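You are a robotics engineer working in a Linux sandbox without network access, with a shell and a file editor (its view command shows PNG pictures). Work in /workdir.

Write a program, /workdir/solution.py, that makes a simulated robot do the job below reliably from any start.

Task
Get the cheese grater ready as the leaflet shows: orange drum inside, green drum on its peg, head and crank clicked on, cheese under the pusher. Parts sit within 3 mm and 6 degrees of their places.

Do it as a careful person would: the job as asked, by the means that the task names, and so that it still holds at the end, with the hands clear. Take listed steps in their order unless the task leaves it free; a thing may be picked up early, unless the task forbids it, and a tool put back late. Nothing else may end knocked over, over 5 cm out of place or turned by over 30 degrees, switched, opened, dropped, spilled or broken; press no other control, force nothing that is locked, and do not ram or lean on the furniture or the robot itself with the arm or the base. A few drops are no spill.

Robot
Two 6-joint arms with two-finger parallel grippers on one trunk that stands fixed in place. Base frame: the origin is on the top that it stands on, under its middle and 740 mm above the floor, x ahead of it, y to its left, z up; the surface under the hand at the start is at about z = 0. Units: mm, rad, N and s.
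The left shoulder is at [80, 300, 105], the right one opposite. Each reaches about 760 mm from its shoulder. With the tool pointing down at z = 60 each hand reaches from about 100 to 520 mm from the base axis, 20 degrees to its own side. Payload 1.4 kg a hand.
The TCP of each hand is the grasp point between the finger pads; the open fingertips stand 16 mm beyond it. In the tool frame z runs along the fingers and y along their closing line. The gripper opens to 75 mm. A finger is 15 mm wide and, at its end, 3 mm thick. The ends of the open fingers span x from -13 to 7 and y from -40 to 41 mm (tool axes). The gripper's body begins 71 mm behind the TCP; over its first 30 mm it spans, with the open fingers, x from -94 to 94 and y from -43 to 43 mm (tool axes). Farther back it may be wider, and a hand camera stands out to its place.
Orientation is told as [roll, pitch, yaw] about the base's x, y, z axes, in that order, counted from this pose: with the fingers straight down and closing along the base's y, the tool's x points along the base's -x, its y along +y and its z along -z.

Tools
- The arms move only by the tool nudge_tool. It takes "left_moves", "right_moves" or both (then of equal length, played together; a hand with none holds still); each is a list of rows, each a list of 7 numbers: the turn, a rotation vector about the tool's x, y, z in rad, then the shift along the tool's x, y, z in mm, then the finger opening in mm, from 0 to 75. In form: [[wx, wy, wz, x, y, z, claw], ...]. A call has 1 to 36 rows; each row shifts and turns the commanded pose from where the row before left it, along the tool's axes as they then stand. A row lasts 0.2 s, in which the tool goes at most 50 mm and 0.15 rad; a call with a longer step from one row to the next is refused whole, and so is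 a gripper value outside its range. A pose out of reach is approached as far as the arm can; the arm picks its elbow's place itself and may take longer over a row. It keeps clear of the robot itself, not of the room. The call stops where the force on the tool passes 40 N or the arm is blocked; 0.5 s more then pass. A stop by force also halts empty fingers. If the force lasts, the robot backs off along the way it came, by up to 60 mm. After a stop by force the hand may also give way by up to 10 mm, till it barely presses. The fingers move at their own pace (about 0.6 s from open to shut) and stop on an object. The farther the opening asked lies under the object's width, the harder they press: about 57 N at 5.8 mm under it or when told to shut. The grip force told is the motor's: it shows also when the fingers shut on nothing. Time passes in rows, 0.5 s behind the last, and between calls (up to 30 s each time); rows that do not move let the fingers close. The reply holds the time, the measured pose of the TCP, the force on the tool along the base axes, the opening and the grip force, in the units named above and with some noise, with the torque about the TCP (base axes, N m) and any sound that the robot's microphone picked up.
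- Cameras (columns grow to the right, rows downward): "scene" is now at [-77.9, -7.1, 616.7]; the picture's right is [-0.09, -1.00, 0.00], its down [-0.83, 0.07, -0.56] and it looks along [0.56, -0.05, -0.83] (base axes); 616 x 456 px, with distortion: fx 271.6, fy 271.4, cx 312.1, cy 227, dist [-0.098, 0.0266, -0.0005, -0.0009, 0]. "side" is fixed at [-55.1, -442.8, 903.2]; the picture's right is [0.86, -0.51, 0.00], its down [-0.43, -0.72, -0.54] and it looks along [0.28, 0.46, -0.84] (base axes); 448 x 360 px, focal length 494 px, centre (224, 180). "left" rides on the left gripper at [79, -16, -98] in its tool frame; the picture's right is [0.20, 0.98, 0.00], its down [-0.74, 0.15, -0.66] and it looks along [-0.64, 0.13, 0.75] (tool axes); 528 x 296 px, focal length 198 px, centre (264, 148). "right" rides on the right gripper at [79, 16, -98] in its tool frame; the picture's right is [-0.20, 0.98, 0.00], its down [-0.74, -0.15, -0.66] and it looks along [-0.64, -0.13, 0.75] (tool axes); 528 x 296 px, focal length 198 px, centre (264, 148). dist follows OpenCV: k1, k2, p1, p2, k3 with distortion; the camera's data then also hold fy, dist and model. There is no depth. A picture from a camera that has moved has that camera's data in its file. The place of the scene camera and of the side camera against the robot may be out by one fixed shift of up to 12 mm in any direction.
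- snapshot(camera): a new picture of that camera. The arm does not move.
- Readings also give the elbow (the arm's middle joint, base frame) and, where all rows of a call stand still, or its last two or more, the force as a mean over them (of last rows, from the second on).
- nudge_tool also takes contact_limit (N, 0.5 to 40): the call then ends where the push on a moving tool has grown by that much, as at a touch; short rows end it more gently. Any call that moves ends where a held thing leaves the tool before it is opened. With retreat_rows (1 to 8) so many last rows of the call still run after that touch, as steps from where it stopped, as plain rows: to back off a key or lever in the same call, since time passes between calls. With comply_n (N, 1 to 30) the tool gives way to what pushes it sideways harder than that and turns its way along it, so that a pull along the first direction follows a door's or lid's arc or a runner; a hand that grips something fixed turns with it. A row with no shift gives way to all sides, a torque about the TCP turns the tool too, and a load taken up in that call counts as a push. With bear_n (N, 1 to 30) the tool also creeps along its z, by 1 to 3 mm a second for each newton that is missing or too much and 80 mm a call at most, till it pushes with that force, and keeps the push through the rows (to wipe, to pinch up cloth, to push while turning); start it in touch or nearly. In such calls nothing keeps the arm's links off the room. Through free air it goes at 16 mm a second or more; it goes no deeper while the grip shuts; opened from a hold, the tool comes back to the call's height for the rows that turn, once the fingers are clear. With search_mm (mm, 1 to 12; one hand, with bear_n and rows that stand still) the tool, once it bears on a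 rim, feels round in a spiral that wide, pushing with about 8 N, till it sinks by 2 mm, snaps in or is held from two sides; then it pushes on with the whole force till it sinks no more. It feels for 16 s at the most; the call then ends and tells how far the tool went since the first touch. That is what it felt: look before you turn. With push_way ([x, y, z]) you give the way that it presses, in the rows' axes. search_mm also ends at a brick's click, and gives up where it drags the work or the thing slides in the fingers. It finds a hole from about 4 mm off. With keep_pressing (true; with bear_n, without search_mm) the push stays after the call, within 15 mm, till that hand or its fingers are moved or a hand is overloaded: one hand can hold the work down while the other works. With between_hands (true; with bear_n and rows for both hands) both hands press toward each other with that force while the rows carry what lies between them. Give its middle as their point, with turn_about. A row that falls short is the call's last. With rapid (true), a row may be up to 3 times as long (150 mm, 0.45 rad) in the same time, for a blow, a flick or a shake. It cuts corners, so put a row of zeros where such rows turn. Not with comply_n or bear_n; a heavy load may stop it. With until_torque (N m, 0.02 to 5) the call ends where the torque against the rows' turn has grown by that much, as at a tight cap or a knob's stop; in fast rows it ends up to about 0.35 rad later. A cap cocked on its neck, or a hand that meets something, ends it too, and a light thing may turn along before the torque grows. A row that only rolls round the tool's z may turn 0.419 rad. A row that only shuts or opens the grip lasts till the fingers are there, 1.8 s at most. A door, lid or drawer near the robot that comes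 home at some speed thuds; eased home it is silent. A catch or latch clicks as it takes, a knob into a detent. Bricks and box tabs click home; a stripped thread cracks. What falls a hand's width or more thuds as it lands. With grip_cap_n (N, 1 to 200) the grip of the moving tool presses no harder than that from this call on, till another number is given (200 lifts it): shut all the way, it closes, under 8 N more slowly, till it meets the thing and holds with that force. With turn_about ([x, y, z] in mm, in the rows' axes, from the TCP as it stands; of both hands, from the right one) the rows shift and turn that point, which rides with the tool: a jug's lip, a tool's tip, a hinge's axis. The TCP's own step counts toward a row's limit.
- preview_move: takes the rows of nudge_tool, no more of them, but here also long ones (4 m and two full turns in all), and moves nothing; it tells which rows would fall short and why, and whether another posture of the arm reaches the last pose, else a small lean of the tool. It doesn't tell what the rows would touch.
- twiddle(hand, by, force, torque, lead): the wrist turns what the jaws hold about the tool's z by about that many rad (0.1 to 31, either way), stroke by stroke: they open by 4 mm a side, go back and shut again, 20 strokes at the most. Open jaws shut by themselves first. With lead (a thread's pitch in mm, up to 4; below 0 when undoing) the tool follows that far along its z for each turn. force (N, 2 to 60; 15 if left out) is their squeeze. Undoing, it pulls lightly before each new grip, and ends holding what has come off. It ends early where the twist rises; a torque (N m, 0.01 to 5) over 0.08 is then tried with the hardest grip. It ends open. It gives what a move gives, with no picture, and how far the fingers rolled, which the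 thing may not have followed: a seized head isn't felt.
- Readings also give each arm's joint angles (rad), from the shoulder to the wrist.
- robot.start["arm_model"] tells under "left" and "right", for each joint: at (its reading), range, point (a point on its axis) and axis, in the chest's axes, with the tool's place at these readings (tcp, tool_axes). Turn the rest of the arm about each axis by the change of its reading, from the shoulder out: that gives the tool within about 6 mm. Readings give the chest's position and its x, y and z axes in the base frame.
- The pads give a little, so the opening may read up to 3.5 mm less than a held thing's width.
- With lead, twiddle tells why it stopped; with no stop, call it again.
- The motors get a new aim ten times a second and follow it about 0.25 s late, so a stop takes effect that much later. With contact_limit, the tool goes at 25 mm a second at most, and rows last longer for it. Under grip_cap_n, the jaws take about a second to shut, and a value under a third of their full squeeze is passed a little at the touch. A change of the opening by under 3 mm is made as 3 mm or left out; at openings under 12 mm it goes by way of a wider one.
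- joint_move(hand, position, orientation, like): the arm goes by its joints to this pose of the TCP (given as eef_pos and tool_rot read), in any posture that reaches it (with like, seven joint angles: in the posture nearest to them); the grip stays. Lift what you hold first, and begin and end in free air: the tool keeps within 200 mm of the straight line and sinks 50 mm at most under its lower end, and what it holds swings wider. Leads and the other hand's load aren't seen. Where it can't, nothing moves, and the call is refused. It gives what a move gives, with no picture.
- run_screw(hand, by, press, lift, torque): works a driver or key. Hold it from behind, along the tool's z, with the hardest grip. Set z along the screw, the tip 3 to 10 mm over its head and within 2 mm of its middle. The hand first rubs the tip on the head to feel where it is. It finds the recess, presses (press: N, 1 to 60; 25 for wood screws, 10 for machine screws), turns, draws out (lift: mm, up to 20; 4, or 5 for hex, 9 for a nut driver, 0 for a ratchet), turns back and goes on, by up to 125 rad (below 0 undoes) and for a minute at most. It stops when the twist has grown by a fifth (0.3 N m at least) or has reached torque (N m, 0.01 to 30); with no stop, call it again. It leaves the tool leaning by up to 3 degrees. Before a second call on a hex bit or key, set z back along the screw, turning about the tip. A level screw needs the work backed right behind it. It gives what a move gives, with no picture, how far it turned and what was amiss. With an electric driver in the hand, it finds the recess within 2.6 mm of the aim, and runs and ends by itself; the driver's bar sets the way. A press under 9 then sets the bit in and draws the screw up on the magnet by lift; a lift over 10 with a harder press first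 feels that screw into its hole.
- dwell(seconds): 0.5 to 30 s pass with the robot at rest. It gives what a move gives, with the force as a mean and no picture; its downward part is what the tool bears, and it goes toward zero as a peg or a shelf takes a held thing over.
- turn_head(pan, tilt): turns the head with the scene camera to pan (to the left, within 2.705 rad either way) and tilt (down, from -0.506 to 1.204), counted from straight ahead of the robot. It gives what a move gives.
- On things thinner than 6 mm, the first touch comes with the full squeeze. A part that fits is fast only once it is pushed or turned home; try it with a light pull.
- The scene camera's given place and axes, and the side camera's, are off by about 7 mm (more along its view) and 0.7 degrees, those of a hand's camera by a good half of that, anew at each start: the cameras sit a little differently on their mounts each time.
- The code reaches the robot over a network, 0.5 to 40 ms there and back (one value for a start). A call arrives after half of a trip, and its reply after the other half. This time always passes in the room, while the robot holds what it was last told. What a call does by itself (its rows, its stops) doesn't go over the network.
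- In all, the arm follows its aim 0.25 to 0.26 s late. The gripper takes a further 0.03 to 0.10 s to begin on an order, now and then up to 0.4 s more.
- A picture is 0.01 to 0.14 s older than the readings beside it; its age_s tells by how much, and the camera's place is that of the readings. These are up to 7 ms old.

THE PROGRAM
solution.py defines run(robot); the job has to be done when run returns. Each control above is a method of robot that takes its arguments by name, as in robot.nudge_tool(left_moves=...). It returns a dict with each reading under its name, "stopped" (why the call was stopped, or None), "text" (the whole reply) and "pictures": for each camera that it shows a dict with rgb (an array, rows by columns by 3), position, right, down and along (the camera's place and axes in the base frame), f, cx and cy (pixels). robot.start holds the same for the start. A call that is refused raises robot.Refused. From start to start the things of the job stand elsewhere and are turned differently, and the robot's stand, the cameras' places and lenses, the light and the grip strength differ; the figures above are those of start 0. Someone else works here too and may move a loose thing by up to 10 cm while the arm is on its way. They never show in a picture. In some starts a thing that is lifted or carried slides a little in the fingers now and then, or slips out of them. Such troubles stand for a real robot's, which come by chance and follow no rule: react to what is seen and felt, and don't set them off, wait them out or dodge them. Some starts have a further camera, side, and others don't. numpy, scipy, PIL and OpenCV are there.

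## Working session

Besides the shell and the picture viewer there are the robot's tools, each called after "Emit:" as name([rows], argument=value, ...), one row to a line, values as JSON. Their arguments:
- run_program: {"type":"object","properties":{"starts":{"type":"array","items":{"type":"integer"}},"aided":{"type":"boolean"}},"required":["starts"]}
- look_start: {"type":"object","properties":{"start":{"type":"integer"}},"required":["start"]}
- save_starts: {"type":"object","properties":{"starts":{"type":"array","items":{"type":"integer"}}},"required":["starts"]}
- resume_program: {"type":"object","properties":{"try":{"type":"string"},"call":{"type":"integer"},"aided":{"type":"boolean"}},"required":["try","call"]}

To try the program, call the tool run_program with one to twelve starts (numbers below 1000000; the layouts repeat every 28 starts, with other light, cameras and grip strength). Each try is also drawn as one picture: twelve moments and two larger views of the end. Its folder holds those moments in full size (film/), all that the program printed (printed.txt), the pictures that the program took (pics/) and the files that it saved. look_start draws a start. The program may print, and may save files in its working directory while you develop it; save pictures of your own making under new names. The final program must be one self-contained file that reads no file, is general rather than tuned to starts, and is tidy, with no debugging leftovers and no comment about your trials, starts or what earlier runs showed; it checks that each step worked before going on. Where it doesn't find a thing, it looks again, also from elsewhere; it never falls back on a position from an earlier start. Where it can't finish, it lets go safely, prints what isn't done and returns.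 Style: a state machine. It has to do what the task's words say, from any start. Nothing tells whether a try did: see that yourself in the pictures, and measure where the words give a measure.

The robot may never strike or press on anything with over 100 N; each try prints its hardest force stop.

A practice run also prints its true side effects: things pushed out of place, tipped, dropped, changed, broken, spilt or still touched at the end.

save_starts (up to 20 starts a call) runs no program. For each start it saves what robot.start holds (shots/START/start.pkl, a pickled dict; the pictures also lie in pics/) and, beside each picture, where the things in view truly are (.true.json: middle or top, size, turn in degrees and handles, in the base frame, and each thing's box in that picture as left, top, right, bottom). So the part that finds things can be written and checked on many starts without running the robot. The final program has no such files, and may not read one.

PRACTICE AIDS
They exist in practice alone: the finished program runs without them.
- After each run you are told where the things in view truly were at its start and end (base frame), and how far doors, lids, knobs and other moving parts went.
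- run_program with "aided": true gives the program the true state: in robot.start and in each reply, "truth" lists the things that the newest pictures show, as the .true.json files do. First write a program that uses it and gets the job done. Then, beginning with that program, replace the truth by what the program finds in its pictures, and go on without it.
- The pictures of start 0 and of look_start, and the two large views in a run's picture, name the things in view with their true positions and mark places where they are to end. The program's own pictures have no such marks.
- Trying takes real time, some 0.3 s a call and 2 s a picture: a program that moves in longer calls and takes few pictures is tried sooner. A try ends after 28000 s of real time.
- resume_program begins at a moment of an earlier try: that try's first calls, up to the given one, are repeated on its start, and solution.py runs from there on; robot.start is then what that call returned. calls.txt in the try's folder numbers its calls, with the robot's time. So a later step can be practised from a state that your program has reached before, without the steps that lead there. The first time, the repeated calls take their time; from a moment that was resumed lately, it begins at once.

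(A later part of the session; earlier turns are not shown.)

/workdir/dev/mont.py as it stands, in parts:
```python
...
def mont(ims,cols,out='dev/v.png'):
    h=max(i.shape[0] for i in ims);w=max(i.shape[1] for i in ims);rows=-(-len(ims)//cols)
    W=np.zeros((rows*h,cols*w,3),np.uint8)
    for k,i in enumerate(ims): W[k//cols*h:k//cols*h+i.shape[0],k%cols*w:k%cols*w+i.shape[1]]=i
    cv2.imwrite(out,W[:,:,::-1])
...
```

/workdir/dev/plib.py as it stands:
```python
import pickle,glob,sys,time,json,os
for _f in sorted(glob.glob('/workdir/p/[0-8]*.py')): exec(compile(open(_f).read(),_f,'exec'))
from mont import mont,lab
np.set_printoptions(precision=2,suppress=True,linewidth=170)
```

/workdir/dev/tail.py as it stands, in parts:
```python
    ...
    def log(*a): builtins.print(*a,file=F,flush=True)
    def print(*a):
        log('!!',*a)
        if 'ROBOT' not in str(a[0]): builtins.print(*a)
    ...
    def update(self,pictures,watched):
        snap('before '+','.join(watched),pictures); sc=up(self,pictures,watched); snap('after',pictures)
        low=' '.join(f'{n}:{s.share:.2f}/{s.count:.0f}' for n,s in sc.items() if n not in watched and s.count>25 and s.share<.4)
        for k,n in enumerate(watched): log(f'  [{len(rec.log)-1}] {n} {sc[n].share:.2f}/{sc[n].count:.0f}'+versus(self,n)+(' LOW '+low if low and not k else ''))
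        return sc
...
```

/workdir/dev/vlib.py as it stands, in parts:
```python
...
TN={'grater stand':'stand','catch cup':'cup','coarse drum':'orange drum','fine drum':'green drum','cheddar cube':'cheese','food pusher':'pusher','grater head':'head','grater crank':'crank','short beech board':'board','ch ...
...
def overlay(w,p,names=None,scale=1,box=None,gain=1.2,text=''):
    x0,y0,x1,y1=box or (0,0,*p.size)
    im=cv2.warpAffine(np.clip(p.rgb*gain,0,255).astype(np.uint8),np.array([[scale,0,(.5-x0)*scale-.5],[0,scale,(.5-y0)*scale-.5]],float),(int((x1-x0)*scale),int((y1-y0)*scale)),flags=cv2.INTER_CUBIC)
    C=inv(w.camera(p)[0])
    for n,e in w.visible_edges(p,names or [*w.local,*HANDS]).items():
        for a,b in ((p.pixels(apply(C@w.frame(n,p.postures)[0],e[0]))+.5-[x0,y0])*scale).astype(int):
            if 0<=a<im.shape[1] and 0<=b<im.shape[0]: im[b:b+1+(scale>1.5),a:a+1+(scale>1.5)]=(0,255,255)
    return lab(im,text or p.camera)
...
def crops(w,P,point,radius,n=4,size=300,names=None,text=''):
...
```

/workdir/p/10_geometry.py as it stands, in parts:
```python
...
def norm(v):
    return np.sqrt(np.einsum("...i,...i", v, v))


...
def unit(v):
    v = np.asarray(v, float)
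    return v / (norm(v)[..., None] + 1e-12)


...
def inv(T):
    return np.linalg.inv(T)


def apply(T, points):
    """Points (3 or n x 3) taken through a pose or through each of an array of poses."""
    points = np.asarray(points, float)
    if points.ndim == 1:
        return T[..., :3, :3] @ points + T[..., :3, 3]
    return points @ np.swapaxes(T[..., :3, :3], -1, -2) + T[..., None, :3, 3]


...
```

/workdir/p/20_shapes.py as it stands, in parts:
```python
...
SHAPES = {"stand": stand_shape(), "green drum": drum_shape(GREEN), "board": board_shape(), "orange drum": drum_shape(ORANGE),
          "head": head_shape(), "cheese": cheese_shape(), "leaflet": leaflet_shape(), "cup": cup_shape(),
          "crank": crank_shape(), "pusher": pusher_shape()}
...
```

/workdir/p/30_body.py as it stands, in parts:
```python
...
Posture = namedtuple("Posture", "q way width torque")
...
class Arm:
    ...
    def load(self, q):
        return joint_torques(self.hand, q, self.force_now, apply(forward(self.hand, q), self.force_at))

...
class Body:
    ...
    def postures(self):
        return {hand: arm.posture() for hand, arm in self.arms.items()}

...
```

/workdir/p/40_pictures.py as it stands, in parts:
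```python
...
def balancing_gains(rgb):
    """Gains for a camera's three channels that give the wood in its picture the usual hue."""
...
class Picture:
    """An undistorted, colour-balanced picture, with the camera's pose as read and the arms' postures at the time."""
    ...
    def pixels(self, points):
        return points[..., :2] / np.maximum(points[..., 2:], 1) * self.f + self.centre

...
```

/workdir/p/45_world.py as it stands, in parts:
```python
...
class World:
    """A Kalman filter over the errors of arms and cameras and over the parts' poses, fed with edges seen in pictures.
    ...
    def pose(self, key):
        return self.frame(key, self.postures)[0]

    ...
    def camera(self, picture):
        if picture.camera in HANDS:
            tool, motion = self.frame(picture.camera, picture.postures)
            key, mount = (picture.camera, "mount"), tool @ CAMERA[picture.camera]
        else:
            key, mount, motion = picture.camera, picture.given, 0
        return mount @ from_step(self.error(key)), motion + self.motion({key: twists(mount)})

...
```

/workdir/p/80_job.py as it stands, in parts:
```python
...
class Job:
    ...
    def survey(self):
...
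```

Emit:
run_program(starts=[10,5,3], aided=true)

```text
start 10: the program ran to its end; ended at 189 s after 91 calls; force stops 0; side effects: grater fine is still touched; picture: runs/018_start10/film.png
truly, at the start (base frame, mm): grater stand middle [230.0, -100.0, 66.0], turned -121.0 degrees; catch cup middle [379.0, 119.0, 41.0], turned -88.0 degrees; coarse drum middle [221.0, 212.0, 73.0], turned -171.0 degrees; fine drum middle [423.0, -249.0, 73.0], turned 41.0 degrees; cheddar cube middle [462.0, -346.0, 30.0], turned 171.0 degrees; food pusher middle [436.0, 241.0, 44.0], turned -64.0 degrees; grater head middle [181.0, 117.0, 83.0], turned 92.0 degrees; grater crank middle [183.0, -302.0, 35.0], turned 11.0 degrees; short beech board middle [315.0, -74.0, 6.0], turned -88.0 degrees; cheese grater leaflet middle [598.0, -55.0, 133.0], turned -91.0 degrees
truly, at the end (base frame, mm): grater stand middle [307.0, -50.0, 66.0], turned -103.0 degrees; catch cup middle [283.0, 5.0, 59.0], turned -112.0 degrees; coarse drum middle [221.0, 212.0, 73.0], turned -171.0 degrees; fine drum middle [423.0, -250.0, 73.0], turned 37.0 degrees; cheddar cube middle [462.0, -346.0, 30.0], turned 171.0 degrees; food pusher middle [436.0, 241.0, 44.0], turned -64.0 degrees; grater head middle [181.0, 117.0, 83.0], turned 92.0 degrees; grater crank middle [183.0, -302.0, 35.0], turned 11.0 degrees; short beech board middle [315.0, -74.0, 6.0], turned -88.0 degrees; cheese grater leaflet middle [598.0, -55.0, 133.0], turned -91.0 degrees
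take: stopped in row 8 (right hand): the held thing left the tool; the commanded pose is now the measured one
Not done: green drum, head, orange drum, crank, cheese, pusher
calls 92 clock 189 cpu 49

start 5: the program ran to its end; ended at 411 s after 319 calls; force stops 0; side effects: grater head is still touched; picture: runs/018_start5/film.png
truly, at the start (base frame, mm): grater stand middle [206.0, -83.0, 64.0], turned 0.0 degrees; catch cup middle [383.0, 127.0, 41.0], turned -89.0 degrees; coarse drum middle [199.0, 221.0, 73.0], turned -74.0 degrees; fine drum middle [351.0, -219.0, 73.0], turned 89.0 degrees; cheddar cube middle [254.0, -398.0, 30.0], turned 25.0 degrees; food pusher middle [343.0, 272.0, 44.0], turned 32.0 degrees; grater head middle [277.0, 80.0, 83.0], turned -86.0 degrees; grater crank middle [192.0, -257.0, 35.0], turned -9.0 degrees; short beech board middle [317.0, -64.0, 6.0], turned -89.0 degrees; cheese grater leaflet middle [602.0, -88.0, 133.0], turned -87.0 degrees
truly, at the end (base frame, mm): grater stand middle [298.0, -25.0, 66.0], turned -103.0 degrees; catch cup middle [274.0, 30.0, 59.0], turned -102.0 degrees; coarse drum middle [199.0, 221.0, 73.0], turned -74.0 degrees; fine drum middle [342.0, -71.0, 91.0], turned 119.0 degrees; cheddar cube middle [254.0, -398.0, 30.0], turned 25.0 degrees; food pusher middle [343.0, 272.0, 44.0], turned 32.0 degrees; grater head middle [257.0, -46.0, 181.0], turned -102.0 degrees; grater crank middle [192.0, -258.0, 35.0], turned -9.0 degrees; short beech board middle [317.0, -65.0, 6.0], turned -89.0 degrees; cheese grater leaflet middle [602.0, -88.0, 133.0], turned -87.0 degrees
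fit: the head does not go in
Not done: head, orange drum, crank, cheese, pusher
calls 320 clock 411 cpu 96

start 3: the program ran to its end; ended at 375 s after 268 calls; force stops 0; side effects: grater head is still touched; picture: runs/018_start3/film.png
truly, at the start (base frame, mm): grater stand middle [213.0, -110.0, 64.0], turned 13.0 degrees; catch cup middle [390.0, 63.0, 41.0], turned -91.0 degrees; coarse drum middle [221.0, 231.0, 73.0], turned 161.0 degrees; fine drum middle [353.0, -297.0, 73.0], turned 94.0 degrees; cheddar cube middle [217.0, -353.0, 30.0], turned -90.0 degrees; food pusher middle [428.0, 158.0, 44.0], turned 177.0 degrees; grater head middle [234.0, 84.0, 83.0], turned -14.0 degrees; grater crank middle [239.0, -458.0, 35.0], turned 0.0 degrees; short beech board middle [316.0, -125.0, 6.0], turned -91.0 degrees; cheese grater leaflet middle [593.0, -135.0, 133.0], turned -93.0 degrees
truly, at the end (base frame, mm): grater stand middle [305.0, -85.0, 66.0], turned -112.0 degrees; catch cup middle [290.0, -27.0, 59.0], turned -100.0 degrees; coarse drum middle [221.0, 231.0, 73.0], turned 161.0 degrees; fine drum middle [341.0, -137.0, 91.0], turned 124.0 degrees; cheddar cube middle [217.0, -353.0, 30.0], turned -90.0 degrees; food pusher middle [428.0, 158.0, 44.0], turned 177.0 degrees; grater head middle [260.0, -101.0, 181.0], turned -112.0 degrees; grater crank middle [239.0, -458.0, 35.0], turned 0.0 degrees; short beech board middle [316.0, -125.0, 6.0], turned -91.0 degrees; cheese grater leaflet middle [593.0, -135.0, 133.0], turned -93.0 degrees
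fit: the head does not go in
Not done: green drum, head, orange drum, crank, cheese, pusher
calls 269 clock 375 cpu 88
```

```bash
cd /workdir; head -120 runs/018_start5/trace.txt | cut -c1-190
```

```text
RISE [0] t=0 cpu=0
SURVEY [1] t=2 cpu=0
  found stand  err(-0.9 1.1 1.1) dyaw -0.3 tilt 1.4/2
  found green drum  err(-0.6 1.1 -0.0) dyaw 0.0 tilt 0.2/0
  found board  err(-1.3 -0.4 0.0) dyaw 0.3 tilt 0.0/0
  found orange drum  err(-0.4 1.8 1.3) dyaw 0.0 tilt 0.3/0
  found head  err(-0.1 1.8 -0.5) dyaw 0.1 tilt 0.4/0
  found cheese  err(-2.2 -0.9 1.0) dyaw -0.3 tilt 1.0/0
  found leaflet  err(-16.7 -0.2 3.3) dyaw -0.0 tilt 0.0/0
  found cup  err(-0.5 2.2 0.3) dyaw 0.0 tilt 0.2/0
  found crank  err(-1.7 0.1 2.0) dyaw -0.4 tilt 1.3/0
  found pusher  err(-0.6 2.1 -1.5) dyaw 0.6 tilt 0.6/0
  walls [726. 586.]
CHOOSE [33] t=77 cpu=37
TAKE [33] t=77 cpu=39 head left seated=False cost 0.2 w45 at(6.5 0.0 121.9) z(0.0 -0.3 -0.9)->(0.3 0.2 -0.9) (276.5 82.0 12.0)->(245.0 390.0 0.0)
  [35] head 0.80/261 err(-0.1 1.7 -0.4) dyaw 0.1 tilt 0.5/0
  [37] head 0.86/345 err(-0.5 2.4 1.1) dyaw -0.0 tilt 0.8/0
  [38] claw left 0 -> 45.6 force 49.8
  [40] head 0.87/345 err(-0.7 3.2 2.2) dyaw -0.0 tilt 0.5/0
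SET_ASIDE [40] t=116 cpu=40
  [42] head 0.90/346 err(-0.4 2.4 2.0) dyaw 0.6 tilt 0.4/1
  [44] head 0.89/345 err(-1.3 2.2 2.3) dyaw 0.3 tilt 0.5/1
RELEASE [45] t=128 cpu=41
  [47] claw left 67 -> 66.5 force 0.2
  [50] head 0.92/310 err(-1.6 2.2 1.4) dyaw -0.2 tilt 1.0/0
CHOOSE [50] t=132 cpu=42
TAKE [50] t=132 cpu=43 stand right seated=False cost 1.8 w51 at(40.1 -35.3 78.0) z(0.0 -0.0 -1.0)->(0.0 0.0 -1.0) (206.4 -81.9 11.3)->(294.0 -26.0 12.0)
  [53] stand 0.88/282 err(-1.0 1.3 1.4) dyaw -0.2 tilt 1.4/2
  [55] stand 0.88/281 err(-0.9 1.3 1.4) dyaw -0.3 tilt 1.3/2
  [57] stand 0.86/329 err(-0.9 1.3 1.5) dyaw -0.3 tilt 1.3/2
  [59] stand 0.84/332 err(-0.9 1.4 1.5) dyaw -0.4 tilt 1.3/2
  [60] claw right 0 -> 51.3 force 50.5
  [62] stand 0.86/333 err(-0.3 1.6 2.1) dyaw -0.5 tilt 0.4/1
SET_ASIDE [62] t=150 cpu=46
  [64] stand 0.85/332 err(-0.2 1.3 1.5) dyaw -0.6 tilt 0.6/1
  [66] stand 0.80/333 err(-0.6 0.6 2.0) dyaw -0.3 tilt 1.1/2 LOW right:0.34/123
  [68] stand 0.80/334 err(-0.5 1.2 1.5) dyaw -0.3 tilt 0.8/1 LOW right:0.37/123
RELEASE [69] t=162 cpu=46
  [71] claw right 75 -> 74.9 force 0.0
  [74] stand 0.86/419 err(-0.8 0.7 1.6) dyaw 0.1 tilt 0.3/0
CHOOSE [74] t=167 cpu=47
TAKE [74] t=167 cpu=47 cup left seated=True cost 0.0 w3 at(42.1 1.6 50.7) z(0.2 -0.2 -1.0)->(0.1 -0.3 -1.0) (382.5 129.3 12.6)->(273.3 31.9 31.4)
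  [77] cup 0.91/226 err(-0.3 1.9 0.7) dyaw 0.0 tilt 0.2/0
  [79] cup 0.95/278 err(-0.1 1.9 0.8) dyaw 0.0 tilt 0.3/0
  [80] claw left 0 -> 4.6 force 50.2
  [82] cup 0.83/267 err(0.9 2.6 1.7) dyaw 0.0 tilt 3.3/3 LOW pusher:0.27/36
FIT [82] t=182 cpu=49
  [86] cup 0.79/317 aside(-2.3 1.0 0.0) out 36.1 ang 0.1 TRUE(-2.4 -1.0 35.5) err(-0.5 1.7 2.0) dyaw 0.0 tilt 0.4/1
  [86] stand 0.87/356 err(-0.4 -0.1 1.2) dyaw 0.2 tilt 0.3/0
  [89] cup 0.79/322 aside(-2.0 0.5 0.0) out 20.0 ang 0.3 TRUE(-2.4 -2.0 19.5) err(0.0 2.1 1.6) dyaw 0.0 tilt 0.5/1
  [89] stand 0.82/395 err(-0.3 -0.2 1.0) dyaw 0.2 tilt 0.1/0
  [92] cup 0.80/322 aside(-1.4 -0.6 0.0) out 16.9 ang 0.4 TRUE(-1.4 -3.0 16.5) err(-0.2 1.9 1.3) dyaw 0.0 tilt 0.4/1
  [92] stand 0.85/389 err(-0.1 -0.3 0.9) dyaw 0.1 tilt 0.2/0
  [95] cup 0.80/322 aside(-1.1 -0.1 0.0) out 12.9 ang 0.3 TRUE(-1.4 -3.0 11.5) err(0.0 2.4 2.3) dyaw 0.0 tilt 0.2/0
  [95] stand 0.82/381 err(-0.1 -0.3 0.9) dyaw 0.1 tilt 0.2/0
  [98] cup 0.73/361 aside(-1.5 0.2 0.0) out 2.7 ang 0.4 TRUE(-1.4 -2.0 2.5) err(-0.1 2.0 1.0) dyaw 0.0 tilt 0.6/1
  [98] stand 0.81/390 err(-0.1 -0.3 0.9) dyaw 0.1 tilt 0.2/0
  [101] cup 0.73/361 aside(-0.6 0.4 0.0) out 2.1 ang 0.2 TRUE(-0.4 -2.0 1.5) err(-0.2 2.0 1.4) dyaw 0.0 tilt 0.4/1
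  [101] stand 0.82/388 err(-0.1 -0.4 0.8) dyaw 0.1 tilt 0.2/0
RELEASE [101] t=202 cpu=54
  [103] claw left 29 -> 28.5 force 0.0
  [106] cup 0.68/337 aside(-0.3 1.5 -0.0) out 1.8 ang 0.4 TRUE(-0.4 -1.0 0.5) err(0.1 2.3 2.0) dyaw 0.0 tilt 0.6/0
CHOOSE [106] t=207 cpu=54
TAKE [106] t=207 cpu=55 green drum right seated=True cost 0.1 w54 at(-2.1 0.0 60.6) z(0.3 0.1 -0.9)->(0.2 0.2 -0.9) (350.3 -218.6 12.5)->(341.8 -70.6 30.3)
  [109] green drum 0.66/246 err(-0.1 0.3 0.1) dyaw 0.0 tilt 0.3/0
  [111] green drum 0.66/320 err(0.1 0.3 0.2) dyaw 0.0 tilt 0.3/0
  [113] green drum 0.65/317 err(0.3 0.3 0.2) dyaw 0.0 tilt 0.4/0
  [114] claw right 0 -> 52.8 force 50.5
  [116] green drum 0.64/309 err(0.3 0.0 0.7) dyaw 0.0 tilt 0.7/0
FIT [116] t=222 cpu=57
  [120] green drum 0.64/393 aside(2.6 -0.9 -0.0) out 48.5 ang 0.2 TRUE(2.2 -1.8 48.0) err(0.6 1.1 1.3) dyaw 0.0 tilt 0.1/0
  [120] stand 0.74/337 err(0.1 0.2 0.8) dyaw 0.2 tilt 0.1/0
  [123] green drum 0.62/388 aside(1.6 0.6 -0.0) out 35.7 ang 0.1 TRUE(1.2 0.2 35.0) err(0.6 0.7 1.5) dyaw 0.0 tilt 0.1/0
  [123] stand 0.73/337 err(0.1 0.3 0.8) dyaw 0.1 tilt 0.1/0
  [126] green drum 0.63/388 aside(1.2 1.3 -0.0) out 33.1 ang 0.2 TRUE(1.2 0.2 32.0) err(0.3 1.2 1.8) dyaw 0.0 tilt 0.2/0
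  [126] stand 0.71/341 err(0.1 0.3 0.8) dyaw 0.1 tilt 0.1/0
  [129] green drum 0.58/371 aside(0.1 0.1 -0.0) out 13.0 ang 0.1 TRUE(0.2 0.2 13.0) err(0.3 0.2 0.6) dyaw 0.0 tilt 0.2/0
  [129] stand 0.69/359 err(0.1 0.3 0.8) dyaw 0.1 tilt 0.1/0
  [132] green drum 0.58/347 aside(-0.1 -0.0 0.0) out 0.9 ang 0.2 TRUE(0.2 -0.8 1.0) err(-0.2 1.1 0.6) dyaw 0.0 tilt 0.1/0
  [132] stand 0.68/378 err(0.1 0.4 0.8) dyaw 0.1 tilt 0.1/0
RELEASE [132] t=241 cpu=60
  [134] claw right 75 -> 74.9 force 0.1
  [137] green drum 0.60/358 aside(-0.0 -0.6 -0.0) out 1.0 ang 0.4 TRUE(0.2 -0.8 1.0) err(0.2 0.9 0.6) dyaw 0.0 tilt 0.4/0
CHOOSE [137] t=246 cpu=61
TAKE [137] t=246 cpu=61 head left seated=False cost 4.2 w45 at(6.5 0.0 121.9) z(0.3 0.2 -0.9)->(0.3 0.0 -0.9) (243.7 391.9 1.3)->(500.0 360.0 0.0)
  [140] head 0.88/255 err(-1.3 3.0 1.0) dyaw -0.4 tilt 0.8/0
  [142] head 0.92/347 err(-1.2 3.0 1.0) dyaw -0.2 tilt 0.8/0
  [143] claw left 0 -> 45.6 force 49.7
  [145] head 0.89/345 err(-0.6 3.5 2.1) dyaw 0.7 tilt 0.7/1
SET_ASIDE [145] t=261 cpu=63
  [147] head 0.88/345 err(-0.3 2.5 2.9) dyaw 0.3 tilt 0.5/1
  [149] head 0.87/335 err(-0.2 2.8 3.4) dyaw 0.5 tilt 1.1/1
RELEASE [150] t=270 cpu=63
  [152] claw left 67 -> 66.5 force 0.1
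  [155] head 0.89/258 err(-1.4 3.4 2.3) dyaw 0.4 tilt 0.6/0
CHOOSE [155] t=275 cpu=64
TAKE [155] t=275 cpu=64 head left seated=True cost 1.2 w45 at(5.7 0.0 121.3) z(0.8 -0.0 -0.7)->(-0.2 -0.7 -0.6) (497.9 364.4 2.8)->(256.4 -47.8 98.2)
  [157] head 0.87/224 err(-1.4 2.8 2.2) dyaw 0.3 tilt 0.6/0
  [159] head 0.87/228 err(-1.0 2.7 1.5) dyaw 0.1 tilt 0.7/0
  [161] head 0.84/257 err(-1.0 2.7 1.5) dyaw 0.3 tilt 0.8/0
  [163] head 0.79/253 err(-1.0 2.6 1.5) dyaw 0.4 tilt 0.8/0
  [165] head 0.79/249 err(-1.0 2.7 1.5) dyaw 0.4 tilt 0.9/0
  [166] claw left 0 -> 45.6 force 49.5
  [168] head 0.80/253 err(-0.7 3.7 3.5) dyaw 0.2 tilt 1.7/1
FIT [168] t=289 cpu=66
  [172] head 0.71/472 aside(1.3 -3.0 -0.0) out 46.3 ang 1.1 TRUE(1.8 -4.9 44.1) err(-0.8 2.7 2.9) dyaw 0.0 tilt 0.9/1
  [172] stand 0.72/115 err(0.2 0.4 0.8) dyaw 0.3 tilt 0.1/0
  [175] head 0.79/495 aside(-3.6 0.5 0.0) out 32.3 ang 0.8 TRUE(-2.2 -2.9 31.1) err(-0.2 2.8 2.1) dyaw -0.1 tilt 0.8/1
  [175] stand 0.69/115 err(0.2 0.3 0.8) dyaw 0.3 tilt 0.1/0
  [178] head 0.79/490 aside(-3.3 0.1 0.0) out 32.3 ang 0.4 TRUE(-2.2 -2.9 31.1) err(-0.2 3.0 2.0) dyaw -0.0 tilt 0.3/0
  [178] stand 0.72/115 err(0.2 0.3 0.8) dyaw 0.4 tilt 0.1/0
  [181] head 0.77/500 aside(-1.9 -0.5 0.0) out 29.0 ang 0.3 TRUE(-1.2 -2.9 27.1) err(0.0 2.5 2.8) dyaw 0.1 tilt 0.1/0
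  [181] stand 0.73/115 err(0.2 0.3 0.8) dyaw 0.4 tilt 0.1/0
  [184] head 0.77/501 aside(-1.5 -0.6 0.0) out 28.9 ang 0.2 TRUE(-1.2 -2.9 28.1) err(0.5 2.4 1.7) dyaw -0.8 tilt 0.2/0
  [184] stand 0.72/116 err(0.2 0.3 0.8) dyaw 0.4 tilt 0.2/0
  [187] head 0.79/503 aside(-0.4 -0.3 0.0) out 28.8 ang 0.1 TRUE(0.8 -2.9 28.1) err(-0.5 2.8 1.6) dyaw -0.7 tilt 0.2/0
  [187] stand 0.72/116 err(0.2 0.3 0.7) dyaw 0.5 tilt 0.2/0
  [190] head 0.79/482 aside(0.4 0.3 -0.0) out 22.6 ang 0.6 TRUE(0.8 -0.9 21.1) err(-0.1 2.0 2.4) dyaw -0.5 tilt 0.6/1
  [190] stand 0.72/113 err(0.2 0.3 0.7) dyaw 0.5 tilt 0.2/0
  [193] head 0.78/483 aside(1.1 -0.5 -0.0) out 37.9 ang 0.2 TRUE(1.8 -1.9 37.1) err(-0.1 1.7 1.7) dyaw -0.5 tilt 0.2/0
```

View /workdir/runs/018_start5/film.png

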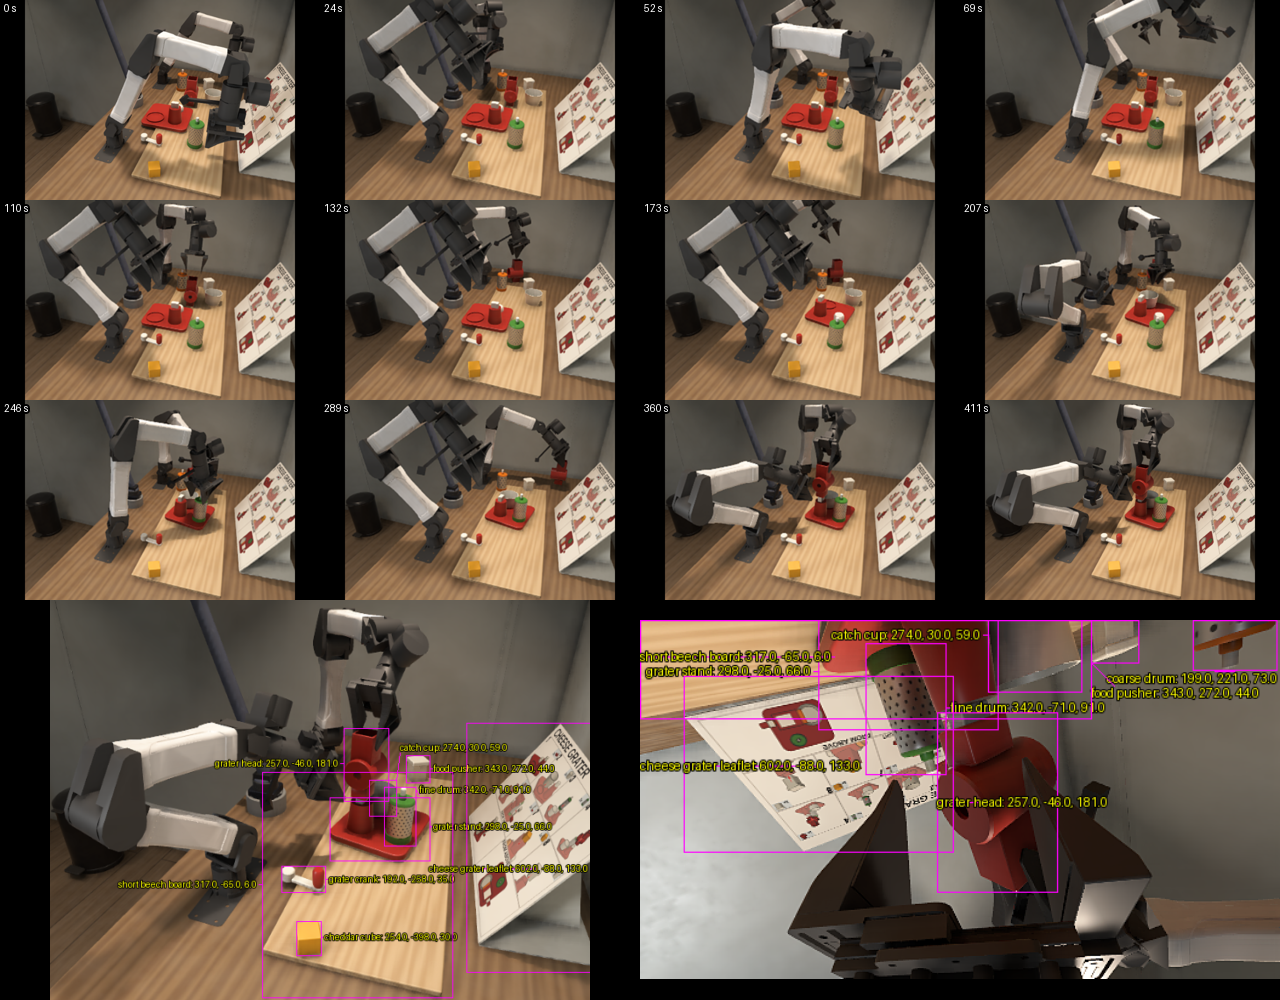

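```bash
cd /workdir; tail -n +120 runs/018_start5/trace.txt | grep -v "] stand" | head -22 | cut -c1-130; echo; grep -v "] stand" runs/018_start3/trace.txt | grep -A14 "FIT" | tail -16 | cut -c1-130; tail -9 runs/018_start3/trace.txt | cut -c1-130;  tail -22 runs/018_start10/trace.txt | head -12| cut -c1-170
```

```text
  [193] head 0.78/483 aside(1.1 -0.5 -0.0) out 37.9 ang 0.2 TRUE(1.8 -1.9 37.1) err(-0.1 1.7 1.7) dyaw -0.5 tilt 0.2/0
  [196] head 0.80/489 aside(-0.1 0.3 -0.0) out 31.3 ang 0.4 TRUE(1.8 -1.9 29.1) err(-1.0 1.9 3.0) dyaw -0.4 tilt 0.4/1
  [199] head 0.80/486 aside(-0.5 1.6 -0.0) out 16.4 ang 0.2 TRUE(0.8 -0.9 15.1) err(-0.7 2.7 2.1) dyaw -0.3 tilt 0.2/0
  [202] head 0.79/468 aside(-0.5 1.2 -0.0) out 14.5 ang 1.6 TRUE(-0.2 1.1 13.1) err(-0.9 1.9 2.0) dyaw -0.2 tilt 1.7/2
  [205] head 0.81/468 aside(-0.5 0.6 -0.0) out 13.6 ang 1.6 TRUE(-0.2 1.1 13.1) err(-0.8 1.3 1.1) dyaw -0.1 tilt 1.7/1
  [208] head 0.77/481 aside(-0.6 -0.7 0.0) out 37.3 ang 0.9 TRUE(-0.2 -1.9 36.1) err(-0.1 2.1 2.0) dyaw -0.0 tilt 0.8/1
  [211] head 0.78/483 aside(-1.5 -0.5 0.0) out 35.9 ang 0.4 TRUE(-0.2 -1.9 34.1) err(-0.6 2.0 2.6) dyaw -0.7 tilt 0.4/0
  [214] head 0.80/485 aside(-1.9 0.4 0.0) out 31.6 ang 0.4 TRUE(-0.2 -1.9 30.1) err(-0.5 2.3 2.3) dyaw -0.3 tilt 0.4/1 LOW orange 
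  [217] head 0.78/503 aside(-1.7 0.7 0.0) out 25.4 ang 0.7 TRUE(-0.2 -1.9 24.1) err(0.0 2.4 2.2) dyaw 0.3 tilt 0.6/1
  [220] head 0.77/500 aside(-0.9 -0.3 0.0) out 25.4 ang 0.5 TRUE(0.8 -2.9 24.1) err(-0.4 2.8 2.2) dyaw 0.3 tilt 0.3/0 LOW orange d
  [223] head 0.77/500 aside(-0.2 -4.1 0.0) out 24.2 ang 1.5 TRUE(0.8 -3.9 23.1) err(-0.4 2.1 1.8) dyaw -0.3 tilt 1.8/2
  [226] head 0.79/487 aside(-1.7 -1.7 0.0) out 35.2 ang 0.7 TRUE(-0.2 -1.9 34.1) err(-0.4 1.8 1.9) dyaw -0.5 tilt 1.1/1
  [229] head 0.79/490 aside(-1.0 -0.8 0.0) out 33.3 ang 0.5 TRUE(0.8 -1.9 32.1) err(-0.4 2.0 2.0) dyaw 0.2 tilt 0.5/1
  [232] head 0.78/483 aside(-0.5 0.3 0.0) out 32.8 ang 0.3 TRUE(0.8 -1.9 31.1) err(0.1 2.8 2.6) dyaw -0.3 tilt 0.3/1
  [235] head 0.81/485 aside(-0.5 1.3 -0.0) out 15.9 ang 0.2 TRUE(0.8 0.1 15.1) err(0.3 2.0 1.6) dyaw -0.2 tilt 0.7/1 LOW orange dr
  [238] head 0.80/488 aside(-0.5 1.1 -0.0) out 14.0 ang 1.5 TRUE(-0.2 2.1 13.1) err(0.2 2.3 1.5) dyaw -0.3 tilt 1.8/2
  [241] head 0.79/470 aside(-0.6 0.9 -0.0) out 10.6 ang 1.2 TRUE(0.8 2.1 10.1) err(-0.6 1.8 1.1) dyaw -0.3 tilt 1.5/2
  [244] head 0.79/468 aside(-0.6 0.8 -0.0) out 8.6 ang 1.0 TRUE(0.8 2.1 8.1) err(-0.6 1.5 1.1) dyaw -0.3 tilt 1.4/1
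  [247] head 0.79/469 aside(-0.4 1.0 -0.0) out 8.6 ang 1.0 TRUE(0.8 2.1 8.1) err(-0.3 1.6 1.0) dyaw -0.2 tilt 1.4/1
  [250] head 0.78/491 aside(1.4 -1.1 0.0) out 28.2 ang 0.9 TRUE(3.8 -2.9 27.1) err(-0.4 2.7 1.9) dyaw -0.4 tilt 0.8/1
  [253] head 0.78/479 aside(0.4 -1.5 0.0) out 31.9 ang 0.4 TRUE(2.8 -1.9 30.1) err(-0.5 2.0 2.5) dyaw -0.2 tilt 0.7/1
  [256] head 0.79/489 aside(-2.1 1.3 0.0) out 32.1 ang 0.3 TRUE(-0.2 1.1 31.1) err(-0.0 1.9 1.7) dyaw -0.2 tilt 0.6/1

  [141] head 0.85/252 err(4.6 10.2 2.6) dyaw 0.7 tilt 0.8/1
FIT [141] t=260 cpu=63
  [145] head 0.82/475 aside(-0.6 -0.6 -0.0) out 50.7 ang 0.6 TRUE(0.1 -1.7 49.1) err(5.6 7.0 2.7) dyaw -0.0 tilt 0.4/0
  [148] head 0.82/496 aside(-1.3 0.2 0.0) out 28.1 ang 1.2 TRUE(0.1 -3.7 27.1) err(6.0 8.4 2.2) dyaw 0.6 tilt 1.6/2 LOW right:0.39
  [151] head 0.82/457 aside(-0.4 -1.1 -0.0) out 28.7 ang 0.4 TRUE(0.1 -3.7 27.1) err(6.2 8.1 2.7) dyaw 0.4 tilt 0.7/1 LOW right:0.
  [154] head 0.83/456 aside(-0.6 -0.7 -0.0) out 28.6 ang 0.3 TRUE(0.1 -2.7 27.1) err(6.0 7.5 2.7) dyaw 0.5 tilt 0.7/1 LOW right:0.
  [157] head 0.84/457 aside(0.0 -0.5 -0.0) out 22.4 ang 0.9 TRUE(0.1 -0.7 21.1) err(6.1 7.1 2.3) dyaw 0.1 tilt 0.5/0 LOW right:0.3
  [160] head 0.83/486 aside(-0.7 -0.2 -0.0) out 40.3 ang 0.7 TRUE(-0.9 -0.7 39.1) err(6.7 7.2 2.1) dyaw 0.6 tilt 0.3/0
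  [163] head 0.86/489 aside(1.7 -0.6 -0.0) out 33.5 ang 0.4 TRUE(2.1 -1.7 32.1) err(6.0 7.4 2.4) dyaw 0.7 tilt 0.3/0
  [166] head 0.85/489 aside(0.1 0.3 0.0) out 31.3 ang 0.0 TRUE(2.1 -0.7 30.1) err(4.7 6.9 2.2) dyaw -0.3 tilt 0.4/0 LOW right:0.38
  [169] head 0.85/462 aside(-1.0 0.5 0.0) out 16.0 ang 0.2 TRUE(0.1 -0.7 15.1) err(5.6 7.5 1.9) dyaw -0.3 tilt 0.3/0
  [172] head 0.85/460 aside(-1.0 0.3 -0.0) out 14.6 ang 1.9 TRUE(-0.9 1.3 13.1) err(5.3 7.1 2.3) dyaw -0.2 tilt 1.6/2
  [175] head 0.86/486 aside(0.4 1.5 0.0) out 35.8 ang 0.3 TRUE(1.1 0.3 34.1) err(5.6 7.2 2.7) dyaw -0.2 tilt 0.5/0 LOW right:0.37/
  [178] head 0.84/487 aside(0.1 1.2 0.0) out 33.0 ang 0.3 TRUE(1.1 -0.7 32.1) err(5.7 7.6 1.9) dyaw -0.2 tilt 0.7/1
  [181] head 0.86/491 aside(0.4 0.5 0.0) out 30.2 ang 0.3 TRUE(2.1 -1.7 28.1) err(5.1 7.9 3.1) dyaw -0.2 tilt 0.7/1 LOW right:0.38
  [184] head 0.88/461 aside(-1.1 0.6 0.0) out 16.4 ang 0.3 TRUE(0.1 -0.7 15.1) err(5.4 7.7 2.2) dyaw 0.7 tilt 0.3/0
REPORT [268] t=375 cpu=88
!! Not done: green drum, head, orange drum, crank, cheese, pusher
  END cup  aside(-0.1 0.7 0.0) out 0.2 ang 1.2 TRUE(-0.3 -0.0 0.5) err(6.8 7.9 0.8) dyaw 0.0 tilt 1.0/0
  END green drum  aside(-0.9 -1.8 -0.0) out 1.8 ang 1.6 TRUE(-0.0 0.5 1.0) err(5.5 6.2 1.5) dyaw 0.0 tilt 1.7/0
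  END head  aside(-2.2 0.1 -0.0) out 14.6 ang 2.1 TRUE(0.1 1.3 13.1) err(4.0 7.2 1.9) dyaw 0.5 tilt 1.9/2
  END orange drum  err(3.9 8.1 1.9) dyaw 0.0 tilt 0.8/0
  END crank  err(7.3 5.5 0.4) dyaw -0.2 tilt 1.7/0
  END cheese  err(6.0 5.8 0.2) dyaw 1.1 tilt 0.6/0
  END pusher  err(4.0 10.5 -1.1) dyaw 0.5 tilt 1.9/0
  [79] cup 0.73/327 aside(0.5 -0.2 -0.0) out 0.3 ang 0.1 TRUE(-0.4 -1.0 0.5) err(4.2 0.5 1.2) dyaw 0.0 tilt 0.3/0
  [79] stand 0.82/331 err(3.6 -0.3 1.1) dyaw 0.1 tilt 0.4/0
RELEASE [79] t=168 cpu=47
  [81] claw left 29 -> 28.8 force 0.1
  [84] cup 0.74/313 aside(0.2 0.3 -0.0) out 0.9 ang 0.9 TRUE(-0.4 -0.0 0.5) err(4.2 0.5 1.8) dyaw 0.0 tilt 0.9/0
CHOOSE [84] t=172 cpu=47
TAKE [84] t=172 cpu=48 green drum right seated=True cost 0.1 w54 at(-2.1 0.0 81.6) z(0.3 0.0 -0.9)->(0.3 0.2 -0.9) (426.6 -249.9 12.3)->(354.3 -96.3 30.2)
  [87] green drum 0.74/231 err(3.9 -0.5 -0.0) dyaw 0.0 tilt 0.4/0
  [89] green drum 0.73/318 err(3.9 -0.5 0.3) dyaw 0.0 tilt 0.3/0
  [90] claw right 0 -> 52.7 force 53.9
!!   [91] ROBOT stopped in row 8 (right hand): the held thing left the tool; the commanded pose is now the measured one []
!! take: stopped in row 8 (right hand): the held thing left the tool; the commanded pose is now the measured one
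```

```bash
cd /workdir/dev; cat > rlib.py <<'E'
"""replay of dev runs"""
from vlib import *
class Run:
    def __init__(s,run,start):
        s.dir=f'/workdir/runs/{int(run):03d}_start{start}'
        s.log,s.snaps=pickle.load(open(s.dir+'/log.pkl','rb'))
        s.G={c:balancing_gains(cv2.imdecode(d['rgb'],1)) for c,d in s.log[0][2]['pictures'].items()}
    def pic(s,c,i,po):
        d=s.log[i][2]['pictures'][c]; p=Picture(c,{**d,'rgb':cv2.imdecode(d['rgb'],1)},s.G[c],{h:Posture(*v) for h,v in po.items()}); p.index=i; return p
    def at(s,i,tag='after'):
        t,k,w,P=[x for x in s.snaps if x[1]>=i and x[0].startswith(tag)][0]
        W=World([]); vars(W).update(pickle.loads(w)); W.postures={h:Posture(*v) for h,v in W.postures.items()}; s.watched=[n for n in t[7:].split(',') if n]
        return W,[s.pic(*p) for p in P]
    def truth(s,i):
        tr={}
        for _,_,r in s.log[:i+1]:
            for t in r.get('truth') or []:
                if t['name'] in TN: tr[TN[t['name']]]=t
        return tr
if __name__=='__main__':
    # rlib.py run start idx[:name[:radius[:x,y,z]]] ...
    R=Run(*sys.argv[1:3]); ims=[]
    for a in sys.argv[3:]:
        a=a.split(':'); w,P=R.at(int(a[0]))
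        for p in P:
            if len(a)==1: ims.append(overlay(w,p,text=f'{p.index} {p.camera}')); continue
            n=[n for n in SHAPES if n.startswith(a[1])][0]; rad=float(a[2]) if len(a)>2 else SHAPES[n].mesh.radius*1.2
            c=apply(inv(w.camera(p)[0])@w.pose(n),eval(a[3]) if len(a)>3 else SHAPES[n].mesh.centre); u=p.pixels(c); r=rad*p.f/c[2]
            if c[2]>10 and (u>0).all() and (u<p.size).all():
                ims.append(overlay(w,p,None,200/r,(*(u-r),*(u+r)),text=f'{p.index} {p.camera}'))
                if os.environ.get('RAW'): ims.append(overlay(w,p,['leaflet'],200/r,(*(u-r),*(u+r)),gain=float(os.environ['RAW']),text=' '))
    mont(ims,min(len(ims),3 if len(a)==1 else 4),'/workdir/dev/v.png')
E
RAW=1.6 python3 rlib.py 18 5 187:head:50:7,0,0 319:head:50:7,0,0
```

```text
(no output)
```

View /workdir/dev/v.png

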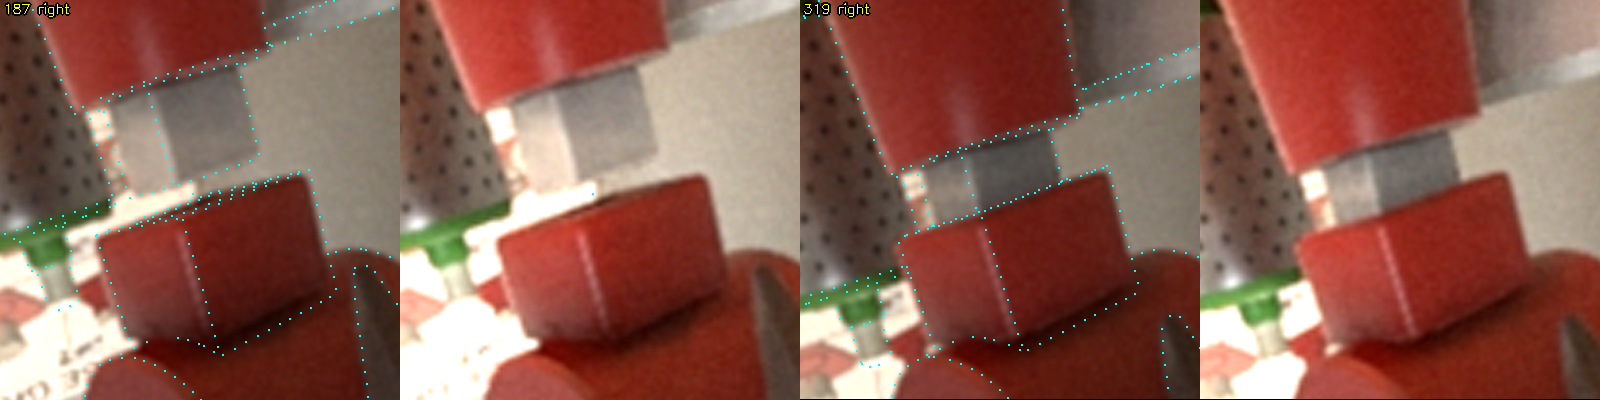

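```bash
cd /workdir/dev; cat > t5.py <<'E'
from rlib import *
for st,h,lo in ((5,'left',186),(3,'left',150)):
  R=Run(18,st)
  for i,(n,kw,r) in enumerate(R.log):
    if i>lo and i<lo+100 and n=='nudge_tool':
        t=R.truth(i+2)['head']; h=[k for k in kw if 'moves' in k][0][:-6]
        if t['centre'][2]<194: print(i,h,t['centre'],t['yaw'],t['tilt'],r[h+'_ft_force'],r[h+'_ft_torque'],r[h+'_eef_pos'])
print(list(r))
ims=[]
for s in (19,20,8):
    P,tr=survey(s); w=pickle.load(open(f'w{s}.pkl','rb')); T=w.pose('head')
    L=sorted([(-(unit(w.camera(p)[0][:3,3]-T[:3,3])@-T[:3,2])*p.f/norm(w.camera(p)[0][:3,3]-T[:3,3]),k) for k,p in enumerate(P)])
    n=0
    for _,k in L:
        c=crops(w,[P[k]],apply(T,(7,0,0)),45,names=['leaflet'])
        if c and n<2: ims+=c; n+=1
mont(ims,6,'v.png')
E
python3 t5.py
```

```text
188 left [257.0, -49.0, 189.0] -102.0 1 [1.2, -0.2, 2.1] [0.23, 0.03, 0.0] [251.1, -55.9, 253.0]
197 left [257.0, -49.0, 183.0] -102.0 0 [2.6, -1.7, 2.5] [0.15, 0.01, 0.03] [250.1, -55.9, 247.0]
200 left [256.0, -47.0, 181.0] -102.0 2 [1.9, -0.8, 6.4] [0.39, 0.02, 0.06] [247.3, -53.9, 244.7]
203 left [256.0, -47.0, 181.0] -102.0 1 [-1.0, 3.4, 4.9] [0.45, -0.04, 0.03] [246.8, -54.7, 243.4]
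215 left [256.0, -50.0, 192.0] -103.0 1 [2.9, -2.1, 0.3] [0.04, 0.03, 0.03] [250.4, -57.5, 255.7]
218 left [257.0, -51.0, 192.0] -103.0 0 [0.0, 0.3, -1.7] [0.04, 0.0, 0.01] [250.9, -57.7, 255.8]
221 left [257.0, -52.0, 191.0] -102.0 2 [2.5, -1.9, 2.7] [0.24, 0.01, 0.03] [250.4, -57.5, 254.6]
233 left [257.0, -48.0, 183.0] -102.0 1 [2.9, -1.8, 2.9] [0.13, 0.04, 0.09] [252.0, -54.8, 246.5]
236 left [256.0, -47.0, 181.0] -102.0 2 [1.8, 0.7, 6.7] [0.4, 0.07, 0.04] [249.6, -52.6, 244.0]
239 left [257.0, -47.0, 178.0] -102.0 2 [-1.5, 2.0, 4.1] [0.24, 0.1, 0.01] [249.9, -53.3, 240.4]
242 left [257.0, -47.0, 176.0] -102.0 1 [0.4, 1.8, 6.0] [0.4, 0.1, 0.01] [249.4, -53.9, 238.3]
245 left [257.0, -47.0, 176.0] -102.0 1 [-1.4, 1.7, 5.8] [0.35, 0.09, 0.08] [249.7, -54.0, 238.2]
263 left [256.0, -47.0, 186.0] -102.0 1 [-0.4, -1.9, 0.5] [0.06, 0.05, 0.05] [250.2, -52.7, 250.1]
278 left [257.0, -48.0, 183.0] -102.0 1 [1.9, -1.1, 3.1] [0.15, 0.05, 0.07] [251.7, -54.0, 246.3]
281 left [257.0, -46.0, 181.0] -102.0 2 [0.9, 0.9, 6.7] [0.43, 0.1, 0.05] [249.5, -51.4, 243.9]
284 left [257.0, -46.0, 181.0] -102.0 2 [-0.2, 2.0, 7.1] [0.49, 0.13, 0.04] [249.0, -52.0, 243.0]
155 left [260.0, -103.0, 189.0] -111.0 0 [2.4, -2.2, 1.9] [0.11, 0.01, 0.03] [255.4, -100.7, 246.1]
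167 left [260.0, -103.0, 183.0] -111.0 0 [4.1, -2.5, 2.9] [0.14, 0.04, -0.01] [253.8, -101.5, 240.0]
170 left [259.0, -101.0, 181.0] -111.0 2 [1.8, 0.6, 7.3] [0.3, 0.02, 0.06] [251.8, -98.7, 237.4]
182 left [260.0, -103.0, 183.0] -112.0 0 [2.5, -1.2, 2.8] [0.15, 0.0, 0.06] [254.2, -101.0, 239.7]
185 left [259.0, -101.0, 181.0] -112.0 1 [3.3, -0.8, 8.2] [0.35, 0.08, -0.03] [252.1, -98.6, 237.2]
188 left [260.0, -101.0, 176.0] -111.0 1 [-2.4, 4.4, 1.1] [0.18, 0.0, -0.08] [252.2, -99.1, 231.2]
191 left [260.0, -102.0, 176.0] -111.0 1 [-0.6, 0.9, 3.1] [0.15, 0.0, 0.03] [252.5, -99.1, 231.5]
197 left [260.0, -103.0, 183.0] -111.0 1 [1.3, -2.9, 1.5] [0.14, 0.03, 0.01] [255.5, -101.3, 240.1]
200 left [259.0, -101.0, 181.0] -111.0 1 [1.5, 0.6, 6.2] [0.32, 0.04, 0.04] [253.7, -97.8, 237.4]
203 left [259.0, -101.0, 181.0] -111.0 2 [-1.9, 3.3, 5.1] [0.33, -0.01, 0.03] [253.8, -97.4, 236.7]
212 left [264.0, -105.0, 191.0] -111.0 1 [1.4, -1.1, 3.8] [0.2, 0.02, 0.01] [256.8, -102.7, 247.2]
224 left [260.0, -103.0, 183.0] -111.0 0 [2.4, -2.4, 2.9] [0.1, 0.03, 0.03] [255.3, -100.8, 240.1]
227 left [259.0, -101.0, 181.0] -111.0 2 [1.0, -0.8, 5.5] [0.33, 0.01, 0.07] [253.3, -97.2, 237.4]
230 left [259.0, -101.0, 181.0] -111.0 2 [0.2, 1.1, 6.3] [0.33, 0.07, 0.05] [254.0, -96.9, 236.7]
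242 left [262.0, -103.0, 191.0] -111.0 1 [2.6, -2.6, 4.3] [0.16, -0.02, 0.05] [256.6, -99.3, 247.1]
['stopped', 'text', 'taken', 'truth', 'pictures']
```

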